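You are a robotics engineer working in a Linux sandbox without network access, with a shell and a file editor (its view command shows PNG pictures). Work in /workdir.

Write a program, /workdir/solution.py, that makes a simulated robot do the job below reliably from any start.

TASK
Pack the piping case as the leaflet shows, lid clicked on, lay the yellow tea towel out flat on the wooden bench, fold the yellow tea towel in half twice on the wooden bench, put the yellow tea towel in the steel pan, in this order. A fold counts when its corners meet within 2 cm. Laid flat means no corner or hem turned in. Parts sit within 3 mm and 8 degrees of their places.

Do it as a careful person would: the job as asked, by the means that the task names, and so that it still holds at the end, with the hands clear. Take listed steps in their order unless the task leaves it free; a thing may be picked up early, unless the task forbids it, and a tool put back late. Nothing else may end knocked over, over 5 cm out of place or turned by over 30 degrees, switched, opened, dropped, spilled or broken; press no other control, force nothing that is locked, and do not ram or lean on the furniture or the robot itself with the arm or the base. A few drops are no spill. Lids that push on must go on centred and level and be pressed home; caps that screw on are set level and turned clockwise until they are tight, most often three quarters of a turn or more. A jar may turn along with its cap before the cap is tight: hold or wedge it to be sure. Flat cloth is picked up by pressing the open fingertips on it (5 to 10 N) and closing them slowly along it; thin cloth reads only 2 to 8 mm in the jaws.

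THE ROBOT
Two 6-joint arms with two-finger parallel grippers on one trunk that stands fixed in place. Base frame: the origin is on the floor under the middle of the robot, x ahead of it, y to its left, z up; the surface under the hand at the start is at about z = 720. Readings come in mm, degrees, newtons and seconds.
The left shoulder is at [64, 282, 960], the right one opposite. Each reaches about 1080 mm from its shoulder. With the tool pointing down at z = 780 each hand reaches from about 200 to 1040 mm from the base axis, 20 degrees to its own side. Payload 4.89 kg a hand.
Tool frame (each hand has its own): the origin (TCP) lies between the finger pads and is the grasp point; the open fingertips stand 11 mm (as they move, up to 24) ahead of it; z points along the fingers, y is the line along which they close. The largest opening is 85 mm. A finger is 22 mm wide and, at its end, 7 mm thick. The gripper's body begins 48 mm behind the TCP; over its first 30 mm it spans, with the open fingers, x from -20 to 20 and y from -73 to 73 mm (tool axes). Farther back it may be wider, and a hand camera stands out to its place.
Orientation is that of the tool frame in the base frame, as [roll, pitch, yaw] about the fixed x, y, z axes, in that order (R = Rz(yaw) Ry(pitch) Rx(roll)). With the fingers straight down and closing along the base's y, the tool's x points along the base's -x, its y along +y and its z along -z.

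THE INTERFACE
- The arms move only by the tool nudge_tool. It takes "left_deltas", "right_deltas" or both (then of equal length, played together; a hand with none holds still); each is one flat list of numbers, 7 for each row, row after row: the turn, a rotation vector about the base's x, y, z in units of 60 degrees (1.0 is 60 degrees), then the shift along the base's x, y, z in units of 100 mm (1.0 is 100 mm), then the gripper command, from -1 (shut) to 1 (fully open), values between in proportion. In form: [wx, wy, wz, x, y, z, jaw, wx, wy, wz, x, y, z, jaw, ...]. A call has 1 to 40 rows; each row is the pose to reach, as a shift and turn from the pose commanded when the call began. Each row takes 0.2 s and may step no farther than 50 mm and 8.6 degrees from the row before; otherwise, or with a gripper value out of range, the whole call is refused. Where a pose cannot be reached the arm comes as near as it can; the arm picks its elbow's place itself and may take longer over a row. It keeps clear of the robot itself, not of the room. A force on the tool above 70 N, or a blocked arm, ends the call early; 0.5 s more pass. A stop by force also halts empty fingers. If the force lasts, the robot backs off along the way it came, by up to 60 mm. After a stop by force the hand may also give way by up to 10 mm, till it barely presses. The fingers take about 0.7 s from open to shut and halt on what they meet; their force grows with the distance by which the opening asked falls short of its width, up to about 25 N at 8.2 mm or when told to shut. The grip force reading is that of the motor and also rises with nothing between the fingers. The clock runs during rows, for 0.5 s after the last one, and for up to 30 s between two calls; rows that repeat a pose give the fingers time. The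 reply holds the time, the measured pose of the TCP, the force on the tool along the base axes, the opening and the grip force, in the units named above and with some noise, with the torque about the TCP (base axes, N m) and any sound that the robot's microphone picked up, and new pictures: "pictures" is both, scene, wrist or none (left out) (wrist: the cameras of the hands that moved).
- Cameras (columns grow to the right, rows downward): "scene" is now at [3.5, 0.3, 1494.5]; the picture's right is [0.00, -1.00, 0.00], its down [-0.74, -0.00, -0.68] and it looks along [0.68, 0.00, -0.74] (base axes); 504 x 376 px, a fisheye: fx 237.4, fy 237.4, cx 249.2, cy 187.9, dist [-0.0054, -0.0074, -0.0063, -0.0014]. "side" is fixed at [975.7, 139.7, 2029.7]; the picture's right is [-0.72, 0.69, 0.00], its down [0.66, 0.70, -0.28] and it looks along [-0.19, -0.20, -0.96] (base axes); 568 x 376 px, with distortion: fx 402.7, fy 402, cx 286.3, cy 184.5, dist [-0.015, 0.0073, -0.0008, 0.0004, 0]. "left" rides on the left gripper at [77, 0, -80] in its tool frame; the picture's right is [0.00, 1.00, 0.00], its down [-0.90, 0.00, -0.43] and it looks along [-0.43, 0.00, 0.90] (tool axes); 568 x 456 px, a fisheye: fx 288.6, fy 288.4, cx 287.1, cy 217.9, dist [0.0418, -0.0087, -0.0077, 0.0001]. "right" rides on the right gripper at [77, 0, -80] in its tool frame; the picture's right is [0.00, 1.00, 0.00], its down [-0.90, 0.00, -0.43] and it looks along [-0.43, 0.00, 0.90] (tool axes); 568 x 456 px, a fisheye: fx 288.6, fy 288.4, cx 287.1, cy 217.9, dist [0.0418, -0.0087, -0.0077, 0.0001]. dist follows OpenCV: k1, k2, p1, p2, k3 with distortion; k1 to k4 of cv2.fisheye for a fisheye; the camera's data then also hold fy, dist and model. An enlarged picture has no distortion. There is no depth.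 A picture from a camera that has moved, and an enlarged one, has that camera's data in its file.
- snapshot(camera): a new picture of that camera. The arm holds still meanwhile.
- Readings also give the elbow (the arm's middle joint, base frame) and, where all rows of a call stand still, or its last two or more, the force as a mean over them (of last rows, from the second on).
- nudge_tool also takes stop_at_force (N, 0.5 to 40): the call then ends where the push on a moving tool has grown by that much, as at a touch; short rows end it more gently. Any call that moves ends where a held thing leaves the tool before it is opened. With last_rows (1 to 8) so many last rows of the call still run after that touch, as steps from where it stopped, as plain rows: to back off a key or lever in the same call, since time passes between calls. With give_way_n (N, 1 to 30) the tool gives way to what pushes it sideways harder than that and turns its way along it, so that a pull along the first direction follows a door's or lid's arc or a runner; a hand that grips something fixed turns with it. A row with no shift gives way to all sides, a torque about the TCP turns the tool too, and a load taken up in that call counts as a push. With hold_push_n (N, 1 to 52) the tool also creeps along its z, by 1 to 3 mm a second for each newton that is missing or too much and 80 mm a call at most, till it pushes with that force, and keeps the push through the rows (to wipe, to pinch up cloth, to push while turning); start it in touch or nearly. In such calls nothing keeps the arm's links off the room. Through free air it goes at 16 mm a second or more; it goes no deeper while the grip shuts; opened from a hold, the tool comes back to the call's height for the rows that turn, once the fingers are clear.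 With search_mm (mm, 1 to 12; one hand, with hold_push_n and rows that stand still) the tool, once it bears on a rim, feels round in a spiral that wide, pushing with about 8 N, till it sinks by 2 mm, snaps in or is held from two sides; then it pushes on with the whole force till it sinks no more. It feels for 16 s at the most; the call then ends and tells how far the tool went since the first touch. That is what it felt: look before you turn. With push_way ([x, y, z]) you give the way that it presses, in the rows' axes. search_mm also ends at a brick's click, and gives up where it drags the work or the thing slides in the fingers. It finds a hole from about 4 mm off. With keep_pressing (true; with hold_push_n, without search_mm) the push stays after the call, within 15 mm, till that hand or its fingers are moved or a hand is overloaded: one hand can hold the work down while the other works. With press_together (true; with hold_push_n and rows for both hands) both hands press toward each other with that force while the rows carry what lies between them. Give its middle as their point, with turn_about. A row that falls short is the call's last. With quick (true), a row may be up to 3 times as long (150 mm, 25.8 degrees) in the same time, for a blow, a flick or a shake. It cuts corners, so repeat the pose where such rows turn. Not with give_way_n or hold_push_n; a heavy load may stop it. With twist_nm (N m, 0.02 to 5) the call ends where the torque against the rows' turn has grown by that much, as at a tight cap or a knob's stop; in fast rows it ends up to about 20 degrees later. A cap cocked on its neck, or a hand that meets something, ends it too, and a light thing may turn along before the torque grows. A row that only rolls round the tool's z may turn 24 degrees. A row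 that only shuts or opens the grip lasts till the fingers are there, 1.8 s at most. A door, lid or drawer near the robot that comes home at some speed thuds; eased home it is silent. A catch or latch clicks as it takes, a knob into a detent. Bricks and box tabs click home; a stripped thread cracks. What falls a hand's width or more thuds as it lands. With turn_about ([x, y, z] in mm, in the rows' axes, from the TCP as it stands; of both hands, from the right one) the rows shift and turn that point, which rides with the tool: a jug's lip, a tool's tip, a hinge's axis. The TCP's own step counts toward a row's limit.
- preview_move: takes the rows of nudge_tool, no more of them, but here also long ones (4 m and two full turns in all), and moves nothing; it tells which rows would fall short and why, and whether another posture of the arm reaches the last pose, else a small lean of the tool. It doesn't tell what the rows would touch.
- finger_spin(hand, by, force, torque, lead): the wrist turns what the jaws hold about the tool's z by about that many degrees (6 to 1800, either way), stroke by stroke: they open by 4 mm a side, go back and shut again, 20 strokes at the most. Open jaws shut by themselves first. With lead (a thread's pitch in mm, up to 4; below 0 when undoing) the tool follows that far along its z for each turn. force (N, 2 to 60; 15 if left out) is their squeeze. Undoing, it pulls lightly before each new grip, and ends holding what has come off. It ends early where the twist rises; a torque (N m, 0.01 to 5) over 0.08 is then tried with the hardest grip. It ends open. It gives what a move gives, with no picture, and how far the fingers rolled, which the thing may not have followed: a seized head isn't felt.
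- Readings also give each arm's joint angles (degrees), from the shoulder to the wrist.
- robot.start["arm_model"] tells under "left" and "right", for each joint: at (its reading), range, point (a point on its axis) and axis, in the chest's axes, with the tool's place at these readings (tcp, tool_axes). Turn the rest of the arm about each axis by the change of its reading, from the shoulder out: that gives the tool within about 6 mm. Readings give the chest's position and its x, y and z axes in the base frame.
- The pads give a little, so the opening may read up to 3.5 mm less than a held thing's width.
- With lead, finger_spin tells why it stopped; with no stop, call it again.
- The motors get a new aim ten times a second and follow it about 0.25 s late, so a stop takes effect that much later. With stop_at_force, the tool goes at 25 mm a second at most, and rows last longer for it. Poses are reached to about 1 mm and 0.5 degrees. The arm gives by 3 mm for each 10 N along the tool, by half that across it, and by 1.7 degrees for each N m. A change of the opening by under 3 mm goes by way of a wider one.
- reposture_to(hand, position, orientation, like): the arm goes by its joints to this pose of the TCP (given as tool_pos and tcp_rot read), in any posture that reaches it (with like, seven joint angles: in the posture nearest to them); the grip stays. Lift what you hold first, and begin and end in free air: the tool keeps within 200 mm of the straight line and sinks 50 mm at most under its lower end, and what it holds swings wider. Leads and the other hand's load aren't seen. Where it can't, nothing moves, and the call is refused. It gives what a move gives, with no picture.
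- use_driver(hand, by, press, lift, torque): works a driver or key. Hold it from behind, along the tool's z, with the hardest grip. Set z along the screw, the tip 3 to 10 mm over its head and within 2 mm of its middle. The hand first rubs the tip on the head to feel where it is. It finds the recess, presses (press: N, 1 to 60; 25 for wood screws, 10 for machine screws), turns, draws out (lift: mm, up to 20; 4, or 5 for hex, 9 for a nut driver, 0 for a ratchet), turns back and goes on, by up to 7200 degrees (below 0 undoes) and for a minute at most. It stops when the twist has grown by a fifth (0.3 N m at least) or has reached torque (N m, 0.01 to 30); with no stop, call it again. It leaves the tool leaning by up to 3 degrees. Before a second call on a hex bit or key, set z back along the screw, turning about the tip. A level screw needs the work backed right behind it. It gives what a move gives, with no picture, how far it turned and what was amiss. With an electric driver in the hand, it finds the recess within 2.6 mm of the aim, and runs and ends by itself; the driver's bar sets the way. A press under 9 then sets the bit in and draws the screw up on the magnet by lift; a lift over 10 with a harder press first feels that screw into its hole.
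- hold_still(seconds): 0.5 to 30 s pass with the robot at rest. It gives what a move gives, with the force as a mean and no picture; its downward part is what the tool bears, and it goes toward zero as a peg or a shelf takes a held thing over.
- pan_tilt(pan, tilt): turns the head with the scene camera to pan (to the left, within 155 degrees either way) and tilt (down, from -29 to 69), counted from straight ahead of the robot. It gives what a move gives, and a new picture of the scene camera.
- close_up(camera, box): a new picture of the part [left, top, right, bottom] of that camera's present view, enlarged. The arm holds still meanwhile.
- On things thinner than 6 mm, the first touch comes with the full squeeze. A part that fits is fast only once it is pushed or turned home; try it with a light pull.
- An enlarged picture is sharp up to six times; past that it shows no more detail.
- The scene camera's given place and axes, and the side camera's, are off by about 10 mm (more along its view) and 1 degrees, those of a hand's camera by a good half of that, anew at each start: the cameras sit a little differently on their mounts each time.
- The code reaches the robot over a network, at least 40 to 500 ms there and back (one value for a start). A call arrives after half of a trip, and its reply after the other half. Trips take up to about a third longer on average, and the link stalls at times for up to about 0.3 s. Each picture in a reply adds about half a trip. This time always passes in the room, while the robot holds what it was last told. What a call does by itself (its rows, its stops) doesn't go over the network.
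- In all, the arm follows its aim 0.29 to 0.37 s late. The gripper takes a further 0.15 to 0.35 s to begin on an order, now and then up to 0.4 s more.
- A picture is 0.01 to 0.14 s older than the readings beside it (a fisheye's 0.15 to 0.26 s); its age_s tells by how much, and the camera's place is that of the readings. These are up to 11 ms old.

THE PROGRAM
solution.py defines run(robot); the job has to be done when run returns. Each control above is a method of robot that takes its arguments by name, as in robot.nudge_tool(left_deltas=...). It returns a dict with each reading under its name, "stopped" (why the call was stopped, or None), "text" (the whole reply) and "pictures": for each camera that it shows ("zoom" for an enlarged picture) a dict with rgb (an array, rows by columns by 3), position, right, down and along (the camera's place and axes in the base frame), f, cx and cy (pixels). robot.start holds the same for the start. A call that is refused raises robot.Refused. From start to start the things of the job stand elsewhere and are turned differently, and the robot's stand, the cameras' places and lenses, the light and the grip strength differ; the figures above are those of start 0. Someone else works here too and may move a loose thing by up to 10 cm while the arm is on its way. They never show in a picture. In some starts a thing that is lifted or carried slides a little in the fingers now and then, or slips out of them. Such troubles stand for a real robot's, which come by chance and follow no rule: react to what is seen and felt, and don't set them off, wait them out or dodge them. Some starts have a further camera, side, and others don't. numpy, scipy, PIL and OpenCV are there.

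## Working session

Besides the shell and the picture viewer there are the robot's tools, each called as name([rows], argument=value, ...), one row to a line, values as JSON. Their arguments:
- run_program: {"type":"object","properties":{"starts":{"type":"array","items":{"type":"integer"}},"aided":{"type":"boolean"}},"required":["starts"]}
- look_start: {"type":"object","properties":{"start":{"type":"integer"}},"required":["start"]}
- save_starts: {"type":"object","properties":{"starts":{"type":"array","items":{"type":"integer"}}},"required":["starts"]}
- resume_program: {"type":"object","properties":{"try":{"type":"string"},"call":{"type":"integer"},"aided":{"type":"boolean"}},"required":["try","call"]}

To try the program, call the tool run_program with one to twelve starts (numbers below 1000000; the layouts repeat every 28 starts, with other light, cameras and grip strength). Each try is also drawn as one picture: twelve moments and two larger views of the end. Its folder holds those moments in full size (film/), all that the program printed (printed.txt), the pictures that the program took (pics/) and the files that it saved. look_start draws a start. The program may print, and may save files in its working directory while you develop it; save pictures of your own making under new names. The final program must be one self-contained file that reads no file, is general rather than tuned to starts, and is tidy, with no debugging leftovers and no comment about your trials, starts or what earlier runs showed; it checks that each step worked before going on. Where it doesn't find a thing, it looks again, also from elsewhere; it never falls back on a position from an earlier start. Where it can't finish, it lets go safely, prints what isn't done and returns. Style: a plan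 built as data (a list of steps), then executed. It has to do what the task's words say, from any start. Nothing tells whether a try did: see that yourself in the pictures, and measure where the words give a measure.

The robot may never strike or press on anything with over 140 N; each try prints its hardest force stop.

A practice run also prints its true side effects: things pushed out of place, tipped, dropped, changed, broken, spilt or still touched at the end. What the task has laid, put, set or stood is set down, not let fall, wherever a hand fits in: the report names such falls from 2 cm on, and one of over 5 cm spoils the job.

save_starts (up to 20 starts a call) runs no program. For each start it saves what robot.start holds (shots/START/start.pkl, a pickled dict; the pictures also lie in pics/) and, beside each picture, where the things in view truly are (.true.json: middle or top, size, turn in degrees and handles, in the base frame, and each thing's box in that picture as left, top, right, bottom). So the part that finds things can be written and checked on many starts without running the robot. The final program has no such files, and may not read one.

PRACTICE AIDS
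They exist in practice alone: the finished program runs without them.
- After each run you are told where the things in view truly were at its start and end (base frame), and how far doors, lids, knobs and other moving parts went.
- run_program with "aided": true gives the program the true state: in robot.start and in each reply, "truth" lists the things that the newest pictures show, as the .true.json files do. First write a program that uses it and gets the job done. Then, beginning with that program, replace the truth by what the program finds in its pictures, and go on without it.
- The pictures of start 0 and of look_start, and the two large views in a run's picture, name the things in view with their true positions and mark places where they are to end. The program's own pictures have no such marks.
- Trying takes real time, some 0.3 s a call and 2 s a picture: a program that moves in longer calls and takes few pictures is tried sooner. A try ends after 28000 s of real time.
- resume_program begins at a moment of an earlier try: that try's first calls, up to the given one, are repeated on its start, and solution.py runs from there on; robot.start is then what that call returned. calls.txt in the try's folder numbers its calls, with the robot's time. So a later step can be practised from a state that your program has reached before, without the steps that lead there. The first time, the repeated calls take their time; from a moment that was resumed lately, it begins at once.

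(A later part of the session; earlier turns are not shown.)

```bash
cd /workdir && cat src/g_survey.py
```

```text
# ---------------------------------------------------------------- finding the things of the job

BENCH = (695.0, 1200.0, 1.0)
LEAFLET = (193.0, 420.0, 265.0)
LEAFLET_LEAN = 27.0
PAN = (215.0, 275.0, 40.0)
BOARD = (220.0, 240.0, 8.0)
CASE = (200.0, 112.0, 13.0)
LID = (194.0, 106.0, 57.0)
KNOB = (54.0, 15.0, 26.0)
DISC_RADIUS = 16.9
PEG_PLACES = np.array([(38.0 * (k - 2), 24.0, 0.0) for k in range(5)] + [(38.0 * (k - 1.5), -24.0, 0.0) for k in range(4)])
PEGS = [f"peg {k}" for k in range(len(PEG_PLACES))]

# Hue, and brightness beside that of the wood.
COLOURS = {"brown": (19, 0.45), "pink": (340, 1.0), "purple": (278, 0.55), "blue": (225, 0.65), "teal": (177, 0.6),
           "green": (122, 0.55), "yellow": (48, 1.0), "orange": (25, 1.0), "red": (3, 0.8)}
WARM = ("brown", "yellow", "orange", "red")


def vivid(view):
    """Where a picture is more strongly coloured than the wood, the floor and the cloth are."""
    warm = float(np.clip(view.wood_saturation + 0.13, 0.58, 0.74))
    needed = np.interp(view.hue, [0, 8, 14, 42, 48, 58, 74, 290, 320, 340, 360],
                       [0.45, warm - 0.08, warm, warm, 0.74, 0.74, 0.3, 0.26, 0.15, 0.19, 0.45])
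    return ramp(view.saturation - needed, -0.05, 0.07) * ramp(view.saturation * view.brightness, 0.06, 0.12)


def typical_hue(hues):
    rough = bearing(np.mean([heading(hue) for hue in hues], 0))
    return (rough + np.median(wrap(hues - rough))) % 360


def colour_at(views, points):
    """The hue and the brightness that these points have in the views that see them."""
    hues, brightness = [], []
    for view in views:
        pixels = view.project(points[view.sees(points)])
        if len(pixels):
            hues += list(view.sample(view.hue, pixels, nearest=True))
            brightness += list(view.sample(view.brightness, pixels))
    return (typical_hue(np.array(hues)), float(np.median(brightness))) if hues else None


def colour_mismatch(colour, shade):
    hue, brightness = shade
    return (wrap(colour[0] - hue) / (12 if abs(wrap(hue - 20)) < 45 else 22)) ** 2 + (math.log(colour[1] / brightness) / 0.5) ** 2


def piping_tip(pose, nose=5.3):
    return Cone(pose, 12.0, 16.0, 43.0, nose)


def resting_tip(xy, yaw, tilt, ground, nose=5.3):
    """A tip that touches the ground, with its middle over xy and its nose tilted from upright toward `yaw`."""
    axes = turn(UP, yaw) @ turn([0, 1, 0], tilt)
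    tip = piping_tip(Pose(at_height(xy, 0) - axes[:, 2] * 21.5, axes), nose)
    return piping_tip(tip.pose.shifted(UP * (ground - tip.corners()[:, 2].min())), nose)


class Scene:
    """What stands on the bench. All that is found goes into the rig's record of things to keep clear of."""

    def __init__(self, rig):
        self.rig, self.things, self.floor = rig, rig.things, rig.floor
        self.bench = None
        self.pegs = {}
        self.shades = {hand: COLOURS for hand in HANDS}
        self.packed = []

    def area(self, scale):
        return Sheet.around(self.bench.pose.p, (BENCH[0] + 160, BENCH[1] + 160), scale, self.bench.yaw)

    def on_bench(self, margin):
        return lambda points: self.bench.plan_distance(points) < -margin

    def support(self, xy):
        """The name of what a small thing at this place lies on."""
        under = [name for name in ("case", "board") if name in self.things and self.things[name].plan_distance(xy) < 4]
        return under[0] if under else "bench"

    def ground(self, xy):
        return self.floor if self.support(xy) == "bench" else self.things[self.support(xy)].top

    def taken(self):
        """The part of the bench's level that is no free bench, the towel aside."""
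        sheet = self.area(4.0)
        points = sheet.points() + UP * 4
        taken = self.bench.plan_distance(points) > 0
        for name, thing in self.things.items():
            if name != "towel":
                taken |= np.minimum(thing.plan_distance(points), thing.distance(points)) < 1
        return Region(sheet, taken)

    def loose_colours(self):
        return [name for name in COLOURS if name not in self.packed]

    def without(self, views, *names, margin=4.0):
        solids = [self.things[name].corners(margin) for name in names if name in self.things]
        return [view.without(solids) for view in views]

    def find_box(self, views, measure, size, base, least):
        """A box of this size whose top shows high in the measure; None if none scores at least so much."""
        def top(values):
            return [Box.standing(values, values[2], size, base).outline(base + height)]

        length, width, height = size
        layers = [(base + height, patch(length - 8, width - 8), border(length + 8, width + 8, 22))]
        place, score = match_stencil(views, self.area(4.0), measure, layers, math.hypot(length, width) / 2 + 40,
                                     range(0, 180, 4), self.on_bench(min(length, width) / 4))
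        if score < least:
            return None
        place = fit_outline(views, top, place, np.array([15.0, 15.0, 4.0]), (14, 8, 5), 9.0, measure).values
        return Box.standing(place, place[2], size, base)

    # ---- the furniture

    def find_bench(self, views):
        depth, length, _ = BENCH
        layers = [(self.floor, border(depth - 160, length - 160, 75), border(depth + 10, length + 10, 75))]
        area = Sheet.around((700, 0, self.floor), (2200, 3000), 14.0)
        place, score = match_stencil(views, area, wood, layers, 800, range(0, 180, 3))
        if score < 0.35:
            return False
        place[2] = wrap(place[2] + (180 if heading(place[2])[:2] @ place[:2] < 0 else 0))
        self.bench = Box.standing(place, place[2], BENCH, self.floor - 1)
        return True

    def refine_bench(self, views):
        def solid(values):
            return [Box.standing(values, values[2], BENCH, self.floor - 1).outline(self.floor)]

        fit = fit_outline(views, solid, [*self.bench.pose.p[:2], self.bench.yaw], np.array([30.0, 30.0, 3.0]),
                          (50, 25, 12, 7), 25.0, wood)
        self.bench = Box.standing(fit.values, fit.values[2], BENCH, self.floor - 1)

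    def find_leaflet(self, views):
        depth, width, height = LEAFLET
        slope = math.tan(math.radians(LEAFLET_LEAN))
        layers = [(self.floor, patch(30, width, (17, 0)), patch(30, width, (-17, 0)))]
        for rise in (30, 90, 160):
            strip, wider = patch(30, width, (slope * rise, 0)), patch(30, width + 100, (slope * rise, 0))
            layers.append((self.floor + rise, strip, lambda x, y, a=strip, b=wider: b(x, y) & ~a(x, y)))

        def front(values):
            corners = [(slope * rise, side * width / 2, rise) for side in (-1, 1) for rise in (0, height)]
            return [Pose(at_height(values, self.floor), turn(UP, values[2])).to_base(corners)]

        views = self.without(views, "pan", "case")
        place, score = match_stencil(views, self.area(5.0), colourless, layers, 300,
                                     self.bench.yaw + np.arange(-45, 46, 3), self.on_bench(60))
        if score < 0.3:
            return False
        place = fit_outline(views, front, place, np.array([20.0, 20.0, 8.0]), (35, 20, 10), 15.0, colourless).values
        foot = Pose(at_height(place, self.floor), turn(UP, place[2]))
        face = foot.r @ turn([0, 1, 0], LEAFLET_LEAN)
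        slant = height / math.cos(math.radians(LEAFLET_LEAN))
        self.things["leaflet"] = Box(Pose(foot.p + face @ [10, 0, slant / 2], face), np.array([20.0, width + 6, slant]))
        self.things["leaflet's back"] = Box.standing(foot.to_base([depth - 35, 0, 0]), place[2], (70, width, height), self.floor)
        return True

    # ---- the case

    @property
    def case(self):
        box = self.things["case"]
        return Pose(at_height(box.pose.p, box.top), box.pose.r)

    def set_case(self, place):
        self.things["case"] = Box.standing(place, place[2], CASE, self.floor)
        for name, peg in zip(PEGS, PEG_PLACES):
            self.things[name] = Cone(Pose(self.case.to_base(peg), self.case.r), 10.0, 4.0, 19.0, 5.0)
        for colour in self.packed:
            self.things[colour] = piping_tip(self.seat(colour))

    def seat(self, colour):
        return self.things[PEGS[self.pegs[colour]]].pose

    def find_case(self, views):
        def discs(x, y, radius=14):
            return np.min([np.hypot(x - peg[0], y - peg[1]) for peg in PEG_PLACES], 0) < radius

        layers = [(self.floor + CASE[2], lambda x, y: patch(*CASE[:2])(x, y) & ~discs(x, y, 19), discs)]
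        place, score = match_stencil(views, self.area(3.0), colourless, layers, 118,
                                     range(0, 360, 4), self.on_bench(20))
        if score > 0.4:
            self.set_case(place)
        return score > 0.4

    def fit_case(self, views, calibrate=(), reaches=(6, 3)):
        """Measures the case by its coloured discs, and with it how the cameras to calibrate sit on their mounts."""
        def discs(values):
            for view in views:
                if view.camera in calibrate:
                    view.remount(values[3:].reshape(-1, 6)[calibrate.index(view.camera)])
            top = Pose(at_height(values, self.floor + CASE[2]), turn(UP, values[2]))
            return [top.to_base(peg + circle(DISC_RADIUS)) for peg in PEG_PLACES]

        guess = np.concatenate([[*self.case.p[:2], self.things["case"].yaw], *(self.rig.mounts[hand] for hand in calibrate)])
        spread = np.array([12.0, 12.0, 3.0] + [5.0, 5.0, 6.0, 0.5, 0.5, 0.5] * len(calibrate))
        rough = fit_outline(views, discs, guess, spread, reaches, 6.0, lambda view: -colourless(view))
        return fit_outline(views, discs, rough.values, spread, (3, 1.5), 3.5, tolerance=0.6)

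    def check_case(self, view, update=True):
        """Measures the case anew in a close picture; False if it is not there any more."""
        fit = self.fit_case(self.without([view], *PEGS, *self.packed, margin=0.8))
        log('  casefit',np.round(fit.values-[*self.case.p[:2],self.things["case"].yaw],1),round(fit.agreement,2),round(fit.coverage,2))
        if update and fit.agreement > 0.6 and fit.coverage > 0.12:
            self.set_case(fit.values)
        return fit.agreement > 0.55

    def name_pegs(self, views):
        colours = [colour_at(views, self.case.to_base(peg + circle(13.0))) for peg in PEG_PLACES]
        if None in colours:
            return False
        names = list(COLOURS)
        rows, columns = linear_sum_assignment([[colour_mismatch(colour, COLOURS[name]) for name in names] for colour in colours])
        self.pegs = {names[column]: int(row) for row, column in zip(rows, columns)}
        for hand in HANDS:
            own = [view for view in views if view.camera == hand]
            self.shades[hand] = {name: colour_at(own, self.seat(name).p + circle(13.0)) or COLOURS[name] for name in names}
        return True

    def tinted(self, view, colour):
        """Where a picture shows this colour, in shade or as bright as the same camera saw it on the case."""
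        off = np.minimum(*(abs(wrap(view.hue - shades[colour][0])) for shades in (COLOURS, self.shades[view.camera])))
        return (vivid(view) * ramp(off, *((16, 9) if colour in WARM else (36, 24)))).astype(np.float32)

    def mismatches(self, views, tip):
        """How badly the tip's colour in these pictures fits that of each loose tip; None if they do not show it."""
        points = tip.pose.to_base(np.vstack([circle(radius, z) for radius, z in ((9.5, 7), (9.5, 14), (7, 21), (5, 29))]))
        hues, glare, brightness = [], [], []
        for view in views:
            pixels = view.project(points[view.sees(points)])
            pixels = pixels[view.sample(vivid(view).astype(np.float32), pixels) > 0.3] if len(pixels) else pixels
            if len(pixels) > 10:
                hues += list(view.sample(view.hue, pixels, nearest=True))
                glare += list(view.sample(view.rgb, pixels, nearest=True).max(1))
                brightness += list(view.sample(view.brightness, pixels))
        if not hues:
            return None
        seen = typical_hue(np.array(hues)[np.array(glare) <= max(np.percentile(glare, 15), 240)]), np.median(brightness)
        return {name: colour_mismatch(seen, COLOURS[name]) for name in self.loose_colours()}

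    # ---- the other things

    def find_pan(self, views):
        pan = self.find_box(self.without(views, "leaflet", "case"), pale, PAN, self.floor, 0.55)
        if pan:
            self.things["pan"] = Tray(pan.pose, pan.size)
        return pan is not None

    def set_lid(self, pose):
        """`pose` is that of the middle of the lid's top face."""
        self.things["lid"] = Box(pose.advanced(-LID[2] / 2), np.array(LID))
        self.things["knob"] = Box(pose.advanced(KNOB[2] / 2), np.array(KNOB))

    def find_lid(self, views):
        lid = self.find_box(self.without(views, "leaflet", "case", "pan"), pale, LID, self.floor + BOARD[2], 0.45)
        if lid:
            self.set_lid(lid.pose.advanced(LID[2] / 2))
        return lid is not None

    def find_board(self, views):
        board = self.find_box(self.without(views, "leaflet", "lid", "pan"), dark_grey, BOARD, self.floor, 0.35)
        if board:
            self.things["board"] = board
        return board is not None

    def find_towel(self, views):
        sheet = self.area(2.0)
        sheet.frame.p[2] = self.floor + 2
        cloth = Cloth.find(self.without(views, "leaflet", "case", "lid"), sheet)
        if cloth:
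            self.things["towel"] = cloth
        return cloth

    # ---- the tips

    def measure_tip(self, views, colour, near, search, known=None):
        """The tip of this colour within `search` mm of a place, and how well it fits the pictures (1 at best).

        From aslant a tip that stands looks much like one that lies, so how it was `known` to be counts too.
        """
        ground, matches = self.ground(near), []
        sheet = Sheet.around(at_height(near, ground + 14), (2 * search + 110,) * 2, 1.25)
        flats = [view.flatten(sheet, self.tinted(view, colour)) for view in views]
        for yaw, tilt in [(0, 0)] + [(yaw, 103) for yaw in range(0, 360, 20)]:
            corners, score = resting_tip(near, yaw, tilt, ground).corners(), 0.0
            for view, (values, seen) in zip(views, flats):
                inside = np.zeros((89, 89), np.uint8)
                outline = (view.cast(corners, ground + 14) - sheet.frame.p)[:, :2] / sheet.scale + 44
                cv2.fillConvexPoly(inside, cv2.convexHull(np.round(outline).astype(np.int32)), 1)
                around = cv2.dilate(inside, np.ones((9, 9))) - inside
                kernel = (inside / inside.sum() - around / around.sum()).astype(np.float32)
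                score = score + cv2.filter2D(((values - 0.3) * seen).astype(np.float32), -1, kernel) / len(views)
            score = np.where(np.linalg.norm(sheet.points() - sheet.frame.p, axis=-1) < search, score, -1)
            row, column = np.unravel_index(np.argmax(score), score.shape)
            matches.append((score[row, column], sheet.to_base([column, row])[:2], yaw, tilt))
        fits = [(0.0, 0.0, None)]
        for score, xy, yaw, tilt in [matches[0], max(matches[1:], key=lambda match: match[0])]:
            if score < 0.15:
                continue
            ground = self.ground(xy)
            fit = fit_outline(views, lambda v: [resting_tip(v, v[2], v[3], ground, v[4]).corners()], [*xy, yaw, tilt, 5.3],
                              np.array([5.0, 5.0, 25.0, 4.0 if tilt else 0.01, 0.5]), (4, 2.5, 1.5), 2.5, tolerance=0.7)
            tip, quality = resting_tip(fit.values, *fit.values[2:4], ground, fit.values[4]), (score + fit.agreement) / 2
            unchanged = known is not None and dist(known.middle, tip.middle) < 18 and known.axis @ tip.axis > 0.8
            fits.append((quality + 0.15 * unchanged, quality, tip))
        _, quality, tip = max(fits, key=lambda fit: fit[0])
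        return tip, quality

    def find_tips(self, views):
        """Finds the tips that are not packed yet."""
        views = self.without(self.without(views, "leaflet", "lid", *self.packed), "case", *PEGS, margin=-1.0)
        names, sheet, found = self.loose_colours(), self.area(3.0), []
        sheet.frame.p[2] += 18
        for name in names:
            values = merged(views, sheet, lambda view: self.tinted(view, name))[0] * self.on_bench(-15)(sheet.points())
            blobs = cv2.GaussianBlur(values, (0, 0), 2.2) - cv2.GaussianBlur(values, (0, 0), 7)
            peaks = np.argwhere((blobs == cv2.dilate(blobs, np.ones((11, 11)))) & (blobs > 0.1))
            for row, column in sorted(peaks, key=lambda peak: -blobs[tuple(peak)])[:4]:
                place = sheet.to_base([column, row])
                best = sorted((view for view in views if view.sees(place + circle(14.0)).mean() > 0.6),
                              key=lambda view: dist(view.pose.p, place) / unit(view.pose.p - place)[2] ** 3)[:2]
                tip, quality = self.measure_tip(best, name, place, 16.0) if best else (None, 0)
                mismatches = quality > 0.4 and self.mismatches(best, tip)
                if mismatches:
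                    in_the_cloth = name in WARM and self.things["towel"].plan_distance(place) < -15
                    found.append((quality - 0.35 * in_the_cloth, tip, mismatches))
        found.sort(key=lambda item: -item[0])
        found = [item for k, item in enumerate(found) if all(dist(item[1].middle, better[1].middle) > 17 for better in found[:k])]
        costs = np.array([[min(mismatches[name] + 10 * (1 - quality), 9) for name in names]
                          for quality, _, mismatches in found]).reshape(-1, len(names))
        for name in names:
            self.things.pop(name, None)
        for row, column in zip(*linear_sum_assignment(costs)):
            if costs[row, column] < 9:
                self.things[names[column]] = found[row][1]

    # ---- looking round

    def overview(self, places=((-150, -390), (90, -390), (90, 0), (-150, 0), (-150, 370), (90, 370)), distance=430.0, swing=0.0):
        """Pictures from high over these places of the bench, given from its middle to the back and to the left."""
        views = [self.rig.look_at(self.bench.pose.to_base([back, left, 0]), distance, yaw=self.bench.yaw + swing, aim=8.0)
                 for back, left in places]
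        return [view for view in views if view]

    def keep_above(self, height):
        self.things["unexplored"] = Box.standing(self.bench.pose.p, self.bench.yaw, (*BENCH[:2], height), self.floor)

    def locate_bench(self):
        rig = self.rig
        views = [rig.view_of(camera, rig.robot.start["pictures"][camera]) for camera in ("scene",) + HANDS]
        rig.move({hand: [Pose(at_height(rig.pose(hand).p, rig.resting_pose(hand).p[2]), rig.pose(hand).r)] for hand in HANDS})
        for pan in (0, -45, 45, None):
            if self.find_bench(views):
                return
            if pan is not None:
                rig.reading = rig.robot.pan_tilt(pan=pan, tilt=48)
                views.append(rig.look("scene"))
        raise Failed("the wooden bench is not in sight")

    def calibrate(self):
        """Measures the case from several sides, which also shows how the hands' cameras sit on their mounts."""
        views = []
        for hand in sorted(HANDS, key=self.rig.is_parked):
            outward = bearing(self.case.p - self.rig.arms[hand].base)
            for swing, distance, slant, aim in ((-65, 240, 0, 4), (0, 300, 20, 20), (65, 240, 0, 12)):
                views.append(self.rig.look_at(self.case.p, distance, (hand,), outward + swing, slant, aim))
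        views = [view for view in views if view]
        hands = tuple(hand for hand in HANDS if any(view.camera == hand for view in views))
        if not views or not self.find_case(views):
            return False
        fit = self.fit_case(views, hands, (17, 12, 8, 5))
        if fit.agreement < 0.6:
            return False
        self.set_case(fit.values[:3])
        self.rig.mounts.update(zip(hands, fit.values[3:].reshape(-1, 6)))
        return self.name_pegs(views)

    def survey(self):
        self.locate_bench()
        views = []
        for swing in (0, 50, -50):
            self.keep_above(LEAFLET[2] + 15)
            views += self.overview(swing=swing)
            self.refine_bench(views)
            if self.find_case(views) and self.find_pan(views) and self.find_leaflet(views):
                self.keep_above(LID[2] + KNOB[2] + 15)
                if self.pegs or self.calibrate():
                    for view in views:
                        view.remount(self.rig.mounts[view.camera])
                    self.refine_bench(views)
                    if self.find_pan(views) and self.find_leaflet(views) and self.find_lid(views) and self.find_towel(views):
                        self.find_board(views)
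                        self.find_tips(views)
                        del self.things["unexplored"]
                        return
        raise Failed("the case, its lid, the leaflet, the towel and the pan were not all found")

    def look_again(self, swing=0.0, closely=False):
        """Looks over the whole bench for the loose things, and if asked from close by round the lid."""
        self.keep_above(LID[2] + KNOB[2] + 15)
        views = self.overview(swing=swing)
        if closely:
            back, left, _ = self.bench.pose.to_local(self.things["lid"].pose.p)
            views += self.overview([(back + b, left + a) for a in (-170, 0, 170) for b in (-250, -60)], 270.0, -swing)
        del self.things["unexplored"]
        self.find_pan(views)
        self.find_lid(views)
        self.find_towel(views)
        if self.find_case(views):
            for _ in range(2):
                view = self.rig.look_at(self.case.p, 220.0)
                if view:
                    self.set_case(self.fit_case(self.without([view], *PEGS, *self.packed), reaches=(12, 8, 4)).values)
        self.find_tips(views)
```

```bash
cd /workdir && cat src/h_case.py
```

```text
# ---------------------------------------------------------------- packing the case

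class Missed(Failed):
    """A thing was not where it was expected, or not taken or set as planned."""


class Displaced(Missed):
    """A large thing has been moved."""


class Hidden(Failed):
    """A tip cannot be seen from any side."""


@dataclass
class Carry:
    """One pick and place of a tip: the tool's pose at the pick, and the spot for it unless it goes on its peg."""

    cost: float
    hand: str
    grip: Pose
    spot: np.ndarray = None
    lean: float = None
    yaws: tuple = tuple(range(0, 360, 15))


def upright_lean(held):
    """The tool's lean at which a tip, given in the tool's frame, is upright."""
    return math.degrees(math.atan2(-held.r[0, 2], -held.r[2, 2]))


def tip_spheres(held):
    return [(*held.advanced(along).p, radius) for along, radius in ((9, 14), (22, 11), (35, 8))]


class Packer:
    """Puts the tips on their pegs."""

    GRIP_OPENING, RELEASE_OPENING, HOVER = 37.0, 32.0, 48.0
    STEEPEST_LEANS = (-72.0, 36.0)

    def __init__(self, rig, scene):
        self.rig, self.scene, self.things = rig, scene, scene.things
        self.failed_grips = []

    # ---- planning

    def rate(self, hand, tools, opening, ignore):
        """A cost for going straight down to each of these tool poses; infinite where the arm cannot."""
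        rig, arm = self.rig, self.rig.arms[hand]
        joints, fits, _ = arm.solve(*stacked(tools))
        fits &= arm.fits([tool.shifted(UP * (self.HOVER + 6)) for tool in tools])
        costs, usable = np.full(len(tools), np.inf), np.flatnonzero(fits)
        if len(usable):
            gaps = np.min([rig.clearance(hand, [tools[k].shifted(UP * lift) for k in usable], opening, ignore=ignore)
                           for lift in (0, 12, 28, self.HOVER)], 0)
            strain = 0.04 * np.abs(joints[usable, 5]) + 0.6 * np.maximum(25 - joints[usable, 2], 0)
            costs[usable] = np.where(gaps > 1.0, 4 * np.maximum(10 - gaps, 0) + strain, np.inf)
        return costs

    def grips(self, tip):
        """Tool poses that close on the straight part of a tip, with the fingertips just clear of the ground."""
        ground, found = tip.corners()[:, 2].min(), []
        if tilt_of(tip.axis) < 30:
            ways = [(yaw, lean, 0) for yaw in range(0, 360, 15) for lean in (0, -10, 10, -20, 20, -30, 30, -40, -50)]
            ways += [(yaw, lean, 9) for yaw, lean, _ in ways if lean <= -30]
        else:
            ways = [(bearing(tip.axis) + flip, lean, 0) for flip in (0, 180) for lean in range(-72, 37, 6)]
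        for yaw, lean, higher in ways:
            axes = pointing_down(yaw, lean)
            across = abs(axes[:, 0] @ tip.axis)
            middle = tip.pose.advanced(11 + 4 * across).p
            end = middle + axes[:, 2] * (8 - 3 * across)
            end[2] = max(end[2], ground + 2.8 + 11 * abs(axes[2, 0]) + higher)
            found.append((Pose(end, axes).advanced(-finger_reach(2 * tip.radius)), abs(lean) + 2 * higher))
        return found

    def best_grips(self, hand, colour, ignore):
        """For each way of holding the tip, named by its upright lean, the cheapest (cost, tool pose)."""
        tip, best = self.things[colour], {}
        tools, leans = zip(*self.grips(tip))
        under = ("bench", self.scene.support(tip.middle))
        for tool, lean, cost in zip(tools, leans, self.rate(hand, tools, self.GRIP_OPENING, (colour, *under, *ignore))):
            cost += 0.5 * lean + 0.03 * np.linalg.norm(turn_between(self.rig.pose(hand).r, tool.r))
            cost += sum(max(60 - 1.5 * np.linalg.norm(turn_between(failed, tool.r)), 0) for failed in self.failed_grips)
            key = round(upright_lean(tool.inverse().carrying(tip.pose)))
            if cost < best.get(key, (np.inf,))[0]:
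                best[key] = (cost, tool)
        return best

    def seating(self, hand, colour, held):
        """The cheapest (cost, tool pose) that puts a held tip on its peg."""
        seat, peg = self.scene.seat(colour), PEGS[self.scene.pegs[colour]]
        axes = [pointing_down(bearing(seat.r[:, 0]) + yaw, upright_lean(held)) for yaw in range(0, 360, 10)]
        tools = [Pose(seat.p - r @ held.p, r) for r in axes]
        costs = self.rate(hand, tools, self.RELEASE_OPENING, (colour, peg, "case"))
        costs += [0.03 * np.linalg.norm(turn_between(self.rig.pose(hand).r, r)) for r in axes]
        costs[self.rig.clearance(hand, tools, self.RELEASE_OPENING, ignore=(colour, peg)) < -1.5] = np.inf
        return costs.min(), tools[int(np.argmin(costs))]

    def setting_down(self, hand, colour, held, spots, lean, yaws):
        """The cheapest (cost, tool pose, spot) that sets a held tip down on one of these spots."""
        options = []
        for yaw in yaws:
            axes = pointing_down(yaw, lean)
            tip = piping_tip(Pose(np.zeros(3), axes).carrying(held))
            offset = at_height(tip.middle, tip.corners()[:, 2].min())
            options += [(Pose(spot - offset, axes), spot) for spot in spots]
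        costs = self.rate(hand, [tool for tool, _ in options], self.GRIP_OPENING + 8, (colour, "bench"))
        costs += [dist(spot, self.things[colour].middle) / 25 if colour in self.things else 0 for _, spot in options]
        return (costs.min(), *options[int(np.argmin(costs))])

    def free_spots(self, colour, hands):
        """Clear places on the bench over which one of these hands can point straight down, nearest to the case first."""
        spots = self.scene.area(45.0).points().reshape(-1, 3) * [1, 1, 0] + UP * self.scene.floor
        free = self.scene.on_bench(70)(spots)
        for name, thing in self.things.items():
            free &= (name == colour) | (thing.plan_distance(spots) > 48)
        spots = spots[free]
        tools = [Pose(spot + UP * 26, pointing_down(0)) for spot in spots]
        easy = np.any([self.rig.arms[hand].solve(*stacked(tools))[0][:, 2] > 30 for hand in hands], 0)
        return sorted(spots[easy], key=lambda spot: dist(spot, self.scene.case.p))[:24]

    def plan(self, colour, aside_from=None):
        """The next carry for this tip: on to its peg, else stood up on the bench, else laid where it can be stood up."""
        tip = self.things[colour]
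        upright = Pose(np.array([0, 0, finger_reach(24) + 3]), pointing_down(0))
        seaters = [hand for hand in HANDS if np.isfinite(self.seating(hand, colour, upright)[0])]
        spots = self.free_spots(colour, seaters) if seaters else []
        spots = [spot for spot in spots if aside_from is None or dist(spot, aside_from) > 120]
        for ignore in ((), ("towel",)):
            grips = [(hand, lean, cost, tool, tool.inverse().carrying(tip.pose))
                     for hand in HANDS for lean, (cost, tool) in self.best_grips(hand, colour, ignore).items()]
            direct, stood, laid = [], [], []
            for hand, lean, cost, tool, held in grips:
                if -55 < lean <= self.STEEPEST_LEANS[1] and aside_from is None:
                    direct.append(Carry(cost + self.seating(hand, colour, held)[0], hand, tool))
            if any(np.isfinite(carry.cost) for carry in direct):
                return min(direct, key=lambda carry: carry.cost)
            for hand, lean, cost, tool, held in grips if spots else []:
                steepest = float(np.clip(lean, *self.STEEPEST_LEANS))
                if abs(lean - steepest) <= 16:
                    more, _, spot = self.setting_down(hand, colour, held, spots, steepest, range(0, 360, 30))
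                    stood.append(Carry(cost + more + 2 * abs(lean - steepest), hand, tool, spot, steepest))
                elif abs(tool.r[2, 0]) < 0.8:
                    as_picked = math.degrees(math.asin(-tool.r[2, 0]))
                    nose_toward_arm = bearing(tip.middle - self.rig.arms[hand].base) + (0 if lean < 0 else 180)
                    yaws = tuple(nose_toward_arm + np.array([0, 25, -25, 50, -50]))
                    more, _, spot = self.setting_down(hand, colour, held, spots, as_picked, yaws)
                    laid.append(Carry(cost + more, hand, tool, spot, as_picked, yaws))
            for carries in (stood, laid):
                if any(np.isfinite(carry.cost) for carry in carries):
                    return min(carries, key=lambda carry: carry.cost)
        return None

    def plan_clearing(self, colour):
        """A neighbour that keeps the hands from this tip, and the carry that takes it aside."""
        tip = self.things[colour]
        others = [name for name in self.scene.loose_colours() if name != colour and name in self.things]
        for name in sorted(others, key=lambda name: dist(self.things[name].middle, tip.middle)):
            carry = dist(self.things[name].middle, tip.middle) < 110 and self.plan(name, aside_from=tip.middle)
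            if carry:
                return name, carry
        raise Hidden(f"no hand can get at the {colour} tip")

    # ---- looking

    def sight_tip(self, view, colour, search):
        """Measures a loose tip in a close picture, and tells how far it is from where it was thought to be."""
        scene, known = self.scene, self.things[colour]
        nearby = [name for name in ("lid", "leaflet", *COLOURS, *PEGS) if name != colour and name in self.things
                  and dist(self.things[name].pose.p, view.pose.p) < dist(known.pose.p, view.pose.p)]
        views = scene.without([view], *nearby, margin=0.5)
        tip, quality = scene.measure_tip(views, colour, known.middle, search, known)
        if quality < 0.42:
            del self.things[colour]
            raise Missed(f"the {colour} tip is not where it was")
        mismatches = scene.mismatches(views, tip) or {colour: 0.0}
        likeliest = min(mismatches, key=mismatches.get)
        if mismatches[colour] > mismatches[likeliest] + 1.5:
            self.things[colour], self.things[likeliest] = self.things.get(likeliest), tip
            if self.things[colour] is None:
                del self.things[colour]
            raise Missed(f"the tip taken for the {colour} one is {likeliest}")
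        self.things[colour] = tip
        return dist(tip.middle, known.middle) + 20 * dist(tip.axis, known.axis)

    def locate_tip(self, colour):
        for swing, closely in ((0, False), (70, True)):
            if colour not in self.things:
                self.scene.look_again(swing, closely)
        if colour not in self.things:
            raise Hidden(f"the {colour} tip is not in sight")
        view = self.rig.look_at(self.things[colour].middle, 190.0)
        if view:
            self.sight_tip(view, colour, 24.0)

    def tip_in_hand(self, hand, picture, held, trust):
        """Where the tip sits in the fingers: as thought, unless another place fits the picture better by `trust`."""
        tool, view = self.rig.pose(hand), self.rig.view_of(hand, picture, masked=False)
        if self.rig.width(hand) < 8:
            raise Dropped("the tip has left the fingers")

        def posed(values):
            axes = rotation([0, values[3], 0]) @ held.r
            return Pose(held.advanced(10).p + values[:3] - axes[:, 2] * 10, axes)

        fits = [fit_outline([view], lambda v: [piping_tip(tool.carrying(posed(v)), v[4]).corners()], [0, 0, 0, 0, 5.3],
                            np.array([2.0 * free, 0.4, 2.0 * free, 2.5 * free, 0.7]), reaches, 1.5, tolerance=0.6)
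                for free, reaches in ((0.01, (1.5,)), (1.0, (4, 2, 1.5)), (1.6, (8, 5, 3, 1.5)))]
        log('  inhand',*[(np.round(f.values[:4],1).tolist(),round(f.agreement,2)) for f in fits])
        return posed(fits[int(np.argmax([fits[0].agreement + trust, fits[1].agreement, fits[2].agreement - 0.05]))].values)

    def is_seated(self, view, colour):
        """Whether a close picture shows this tip upright on its peg."""
        seat = self.scene.seat(colour)
        fit = fit_outline([view], lambda v: [piping_tip(Pose(seat.p, rotation([v[0], v[1], 0])), v[2]).corners()[24:]],
                          [0, 0, 5.3], np.array([5.0, 5.0, 0.7]), (3, 1.5), 1.5, tolerance=0.7)
        log('  seated',colour,np.round(fit.values,1),round(fit.agreement,2),round(fit.coverage,2))
        return fit.agreement > 0.4 and np.hypot(*fit.values[:2]) < 8

    # ---- handling

    def pick(self, colour, carry):
        """Takes the tip and tells where it is in the tool's frame."""
        rig, hand, grip = self.rig, carry.hand, carry.grip
        before = self.things[colour]
        rig.travel(hand, grip.shifted(UP * self.HOVER), opening=self.GRIP_OPENING, settle=1, ignore=("towel", colour))
        if self.sight_tip(rig.look(hand), colour, 10.0) > 9:
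            raise Missed(f"the {colour} tip has moved")
        grip = grip.shifted((self.things[colour].middle - before.middle) * [1, 1, 0])
        self.failed_grips.append(grip.r)
        rig.move({hand: [grip.shifted(UP * 38)]})
        rig.move({hand: [grip]}, speed=5.0, stop_at_force=5.0)
        if rig.pose(hand).p[2] > grip.p[2] + 5:
            raise Missed(f"the hand met something beside the {colour} tip")
        rig.jaws([hand], 26.0, over=2)
        rig.jaws([hand], 0.0, over=1, wait=2)
        if not 17 < rig.width(hand) < 28:
            raise Missed(f"the {colour} tip is not in the fingers")
        self.failed_grips.pop()
        carry.grip = rig.pose(hand)
        held = carry.grip.inverse().carrying(self.things.pop(colour).pose)
        axis = unit(held.r[:, 2] * [1, 0, 1])
        foot = held.advanced(10).p * [1, 0, 1] - axis * 10
        rig.shift(hand, UP * self.HOVER, speed=20.0)
        held = Pose(foot, np.column_stack([np.cross([0, 1, 0], axis), [0, 1, 0], axis]))
        return self.tip_in_hand(hand, rig.picture(hand), held, 0.03)

    def hover_with(self, hand, tool, held):
        """Carries the tip to above a tool pose; tells where it sits in the fingers by then, and what the camera sees."""
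        rig = self.rig
        rig.travel(hand, tool.shifted(UP * self.HOVER), speed=35.0, settle=1, load=tip_spheres(held))
        picture = rig.picture(hand)
        return self.tip_in_hand(hand, picture, held, 0.2), rig.view_of(hand, picture)

    def let_go(self, hand, opening):
        self.rig.jaws([hand], opening, over=1, wait=2)
        self.rig.shift(hand, UP * self.HOVER, speed=20.0, settle=1)

    def lower_tip(self, colour, hand, tool, held, ground):
        """Sets the held tip down under a tool pose, whatever height that takes."""
        rig = self.rig
        held, _ = self.hover_with(hand, tool, held)
        tool = tool.shifted(UP * (ground - piping_tip(tool.carrying(held)).corners()[:, 2].min()))
        rig.move({hand: [tool.shifted(UP * 10)]}, speed=20.0)
        rig.move({hand: [tool.shifted(UP * -4)]}, speed=2.0, stop_at_force=2.5)
        tip = piping_tip(rig.pose(hand).carrying(held))
        self.things[colour] = tip if tilt_of(tip.axis) > 30 else resting_tip(tip.pose.p, 0, 0, ground)
        rig.jaws([hand], 25.0, over=1, wait=2)
        self.let_go(hand, self.GRIP_OPENING + 8)

    def set_down(self, colour, carry, held):
        cost, tool, _ = self.setting_down(carry.hand, colour, held, [carry.spot], carry.lean, carry.yaws)
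        if not np.isfinite(cost):
            raise Blocked(f"there is no way to set the {colour} tip down")
        self.lower_tip(colour, carry.hand, tool, held, carry.spot[2])

    def put_on_peg(self, colour, hand, held):
        rig, scene = self.rig, self.scene
        cost, tool = self.seating(hand, colour, held)
        if not np.isfinite(cost):
            raise Blocked(f"there is no way to the {colour} peg")
        held, view = self.hover_with(hand, tool, held)
        if not scene.check_case(view.without([piping_tip(rig.pose(hand).carrying(held)).corners(2.0)])):
            raise Displaced("the case is not where it was")
        axes = pointing_down(bearing(np.cross(tool.r[:, 1], UP)), upright_lean(held))
        tool = Pose(scene.seat(colour).p - axes @ held.p, axes)
        rig.move({hand: [tool.shifted(UP * (self.HOVER - 4)), tool.shifted(UP * 24)]}, speed=12.0)
        if not rig.move({hand: [tool.shifted(UP * 6)]}, speed=5.0, stop_at_force=8.0).touched:
            rig.move({hand: [tool.shifted(UP * -8)]}, speed=1.5, stop_at_force=14.0)
        log('  short',round(rig.pose(hand).p[2] - tool.p[2],1))
        if rig.pose(hand).p[2] > tool.p[2] + 5.5:
            raise Missed(f"the {colour} tip does not go on to its peg")
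        self.let_go(hand, self.RELEASE_OPENING)
        if not self.is_seated(rig.look(hand), colour):
            raise Missed(f"the {colour} tip is not on its peg")
        self.things[colour] = piping_tip(scene.seat(colour))
        scene.packed.append(colour)

    def back_off(self, colour, carry, held):
        """Leaves the hand empty and clear; a tip that it still holds goes back to where it came from."""
        rig, hand = self.rig, carry.hand
        rise = UP * max(self.scene.floor + 85 - rig.pose(hand).p[2], 0)
        if held is not None and not rig.is_empty(hand) and rig.width(hand) > 8:
            rig.shift(hand, rise, speed=20.0)
            self.lower_tip(colour, hand, carry.grip, held, self.scene.ground(carry.grip.carrying(held).p))
        else:
            rig.jaws([hand], max(rig.opening[hand], self.RELEASE_OPENING), wait=2)
            rig.shift(hand, rise, speed=20.0)

    def pack_tip(self, wanted):
        self.failed_grips = []
        for _ in range(10):
            colour, carry, held = wanted, None, None
            try:
                self.locate_tip(colour)
                carry = self.plan(colour)
                if carry is None:
                    colour, carry = self.plan_clearing(wanted)
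                log('PLAN',colour,carry.hand,round(carry.cost),np.round(carry.grip.r[:,2],2),carry.spot,carry.lean)
                held = self.pick(colour, carry)
                if carry.spot is None:
                    return self.put_on_peg(colour, carry.hand, held)
                self.set_down(colour, carry, held)
            except (Missed, Dropped, Blocked) as trouble:
                log('MISSED',repr(trouble))
                if carry:
                    self.back_off(colour, carry, held)
                if isinstance(trouble, (Displaced, Blocked)):
                    self.scene.look_again()
        raise Failed(f"the {wanted} tip is not on its peg")


class Closer:
    """Clicks the lid on to the case."""

    LIFT, SEAT_DEPTH = 60.0, 8.0

    def __init__(self, rig, scene):
        self.rig, self.scene, self.things = rig, scene, scene.things

    def fit_lid(self, views, top, spread, reaches, with_knob=True):
        """The pose of the lid's top face, starting from a guess, and how well that fits the pictures."""
        def posed(values):
            return top.carrying(Pose(values[:3], rotation(values[3:])))

        def solids(values):
            parts = [Box(posed(values), np.array([*LID[:2], 0.0])).outline(),
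                     Box(posed(values).advanced(KNOB[2] / 2), np.array(KNOB)).corners()]
            return parts if with_knob else parts[:1]

        fit = fit_outline(views, solids, np.zeros(6), np.array(spread, float), reaches, 3.0, tolerance=0.8)
        log('  lidfit',np.round(fit.values,1),round(fit.agreement,2),round(fit.coverage,2))
        return posed(fit.values), fit.agreement

    def locate_lid(self):
        top = self.things["lid"].pose.advanced(LID[2] / 2)
        hand = min(HANDS, key=lambda hand: dist(self.rig.arms[hand].base, top.p))
        outward = bearing(top.p - self.rig.arms[hand].base)
        views = [self.rig.look_at(top.p, 200.0, yaw=outward + swing) for swing in (-45, 45)]
        top, agreement = self.fit_lid([view for view in views if view], top, [6, 6, 3, 3, 3, 3], (12, 7, 3, 1.5))
        if agreement < 0.5:
            raise Displaced("the lid is not where it was")
        self.scene.set_lid(top)
        return top

    def seats(self):
        """The two poses of the lid's top face on the closed case."""
        return [Pose(self.scene.case.p + UP * (LID[2] - self.SEAT_DEPTH), self.scene.case.r @ turn(UP, yaw)) for yaw in (0, 180)]

    def plan(self, top):
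        """The hand, its pose in the frame of the lid's top, its opening, and which way round the lid goes on."""
        rig, options = self.rig, []
        for hand in HANDS:
            for yaw, lean in [(yaw, 0) for yaw in (0, 180)] + [(yaw, lean) for yaw in (90, 270) for lean in range(0, 40, 6)]:
                width = KNOB[1] if yaw % 180 == 0 else KNOB[0]
                axes = pointing_down(yaw, lean)
                grip = Pose(UP * (2.0 + 11 * abs(axes[2, 0])) + heading(yaw) * 9 * abs(axes[2, 0]), axes).advanced(-finger_reach(width))
                for way, seat in enumerate(self.seats()):
                    tools = [place.shifted(UP * lift).carrying(grip) for place in (top, seat) for lift in (0, self.LIFT)]
                    joints, fits, _ = rig.arms[hand].solve(*stacked(tools))
                    gap = rig.clearance(hand, tools, width + 20, ignore=("lid", "knob", *COLOURS)).min()
                    if fits.all() and gap > 5 and abs(joints[0, 5] - joints[2, 5]) < 100:
                        strain = max(22 - joints[:, 2].min(), 0) * 3 + 0.03 * np.abs(joints[:, 5]).max()
                        options.append((strain + 0.3 * width + 0.5 * lean + max(25 - gap, 0), hand, grip, width, way))
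        if not options:
            raise Blocked("no hand can take the lid to the case")
        return min(options, key=lambda option: option[0])[1:]

    def pick(self, hand, top, grip, width):
        rig = self.rig
        rig.travel(hand, top.shifted(UP * 45).carrying(grip), opening=width + 20, settle=1)
        seen, agreement = self.fit_lid([rig.look(hand)], top, [2, 2, 0.5, 0.3, 0.3, 1.5], (5, 2.5, 1.5))
        if agreement < 0.5:
            raise Displaced("the lid is not where it was")
        tool = seen.carrying(grip)
        rig.move({hand: [tool.shifted(UP * 32)]})
        rig.move({hand: [tool]}, speed=5.0, stop_at_force=5.0)
        if rig.pose(hand).p[2] > tool.p[2] + 6:
            raise Missed("a finger met the lid's handle")
        rig.jaws([hand], width + 2, over=3)
        rig.jaws([hand], 0.0, over=1, wait=2)
        if abs(rig.width(hand) - width) > 5:
            raise Missed("the lid's handle is not in the fingers")
        held = rig.pose(hand).inverse().carrying(seen)
        rig.shift(hand, UP * 18, speed=10.0)
        return Pose(held.p * [1, 0, 1], held.r)

    @staticmethod
    def rim_spheres(held):
        foot = Box(held.advanced(4 - LID[2]), np.array([LID[0] - 8, LID[1] - 8, 0.0])).outline()
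        rim = [a + (b - a) * share for a, b in zip(foot, np.roll(foot, 1, 0)) for share in np.arange(0, 1, 0.1)]
        return [(*point, 4.0) for point in rim] + [(*point, 4.0) for point in Box(held, np.array([*LID[:2], 0.0])).outline()]

    def carry_over(self, hand, held, way):
        """Brings the lid over the case by way of a stop from which the camera sees both; tells how the lid is held."""
        rig, how = self.rig, dict(load=self.rim_spheres(held), ignore=("lid", "knob"))
        above = self.seats()[way].shifted(UP * (self.LIFT + 4))
        stops = [Pose(above.to_base(offset), above.r) for offset in ((0, 135, 0), (0, -135, 0), (170, 0, 0), (-170, 0, 0))]
        stops = sorted((stop.carrying(held.inverse()) for stop in stops), key=lambda stop: dist(stop.p, rig.pose(hand).p))
        if not rig.travel_to_any([(hand, stop) for stop in stops], margin=5.0, speed=30.0, **how):
            raise Blocked("there is no way to the case with the lid")
        view = rig.look(hand)
        if rig.width(hand) < 6:
            raise Dropped("the lid has left the fingers")
        across = abs(held.r[1, 1]) > 0.7
        free = np.array([4, 0.01, 2, 0.01, 3, 0.01] if across else [0.01, 4, 2, 3, 0.01, 0.01])
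        top, agreement = self.fit_lid([view], rig.pose(hand).carrying(held), free * 0.01, (1.5,), False)
        slid, better = self.fit_lid([view], top, free, (8, 4, 2, 1.5), False)
        top = slid if better > agreement + 0.12 else top
        held = rig.pose(hand).inverse().carrying(top)
        if not self.scene.check_case(view.without([Box(top.advanced(-LID[2] / 2), np.array(LID)).corners(3.0)]), update=False):
            raise Displaced("the case is not where it was")
        rig.travel(hand, above.carrying(held.inverse()), speed=25.0, settle=1, **how)
        return held

    def press_on(self, hand, held, way):
        rig = self.rig
        tool = self.seats()[way].carrying(held.inverse())
        rig.move({hand: [tool.shifted(UP * 16)]}, speed=5.0, stop_at_force=5.0)
        rig.move({hand: [tool.shifted(UP * -4)]}, speed=1.5, stop_at_force=5.0)
        log('  lid touch',round(rig.pose(hand).p[2]-tool.p[2],1))
        if rig.pose(hand).p[2] > tool.p[2] + self.SEAT_DEPTH + 5:
            raise Missed("the lid does not go over the tips")
        press = dict(hold_push_n=45.0, push_way=[0, 0, -1])
        if rig.pose(hand).p[2] > tool.p[2] + self.SEAT_DEPTH - 2:
            press["search_mm"] = 4.0
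        sounds = rig.play({hand: [(rig.pose(hand), 0.0)] * 10}, **press).sounds
        if not sounds and rig.pose(hand).p[2] < tool.p[2] + self.SEAT_DEPTH - 2:
            sounds = rig.play({hand: [(rig.pose(hand), 0.0)] * 15}, hold_push_n=52.0, push_way=[0, 0, -1]).sounds
        log('  lid press',round(rig.pose(hand).p[2]-tool.p[2],1),sounds)
        if not sounds or rig.pose(hand).p[2] > tool.p[2] + 3.5:
            raise Missed("the lid has not clicked home")

    def put_back(self, hand, top, held):
        """Returns the lid to where it was taken from."""
        rig, how = self.rig, dict(load=self.rim_spheres(held), ignore=("lid", "knob"))
        if rig.width(hand) > 6:
            rig.shift(hand, UP * max(self.seats()[0].p[2] + self.LIFT - rig.pose(hand).carrying(held).p[2], 0), speed=10.0)
            rig.travel(hand, top.shifted(UP * 18).carrying(held.inverse()), speed=25.0, **how)
            rig.move({hand: [top.shifted(UP * -8).carrying(held.inverse())]}, speed=3.0, stop_at_force=4.0)

    def close(self):
        rig, scene = self.rig, self.scene
        for _ in range(5):
            hand = held = trouble = None
            try:
                view = rig.look_at(scene.case.p, 200.0)
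                if not view or not scene.check_case(view):
                    raise Displaced("the case is not where it was")
                top = self.locate_lid()
                hand, grip, width, way = self.plan(top)
                log('LIDPLAN',hand,np.round(grip.r[:,2],2),width,way)
                held = self.pick(hand, top, grip, width)
                held = self.carry_over(hand, held, way)
                self.press_on(hand, held, way)
            except (Missed, Dropped, Blocked) as error:
                trouble = error
                log('MISSED',repr(trouble))
                if held is not None:
                    self.put_back(hand, top, held)
            if hand and rig.pose(hand).p[2] < scene.floor + 170:
                rig.jaws([hand], width + 20, wait=2)
                rig.shift(hand, UP * 45, speed=20.0, settle=1)
            if trouble is None:
                return scene.set_lid(self.seats()[way])
            scene.look_again()
        raise Failed("the lid is not on the case")
```

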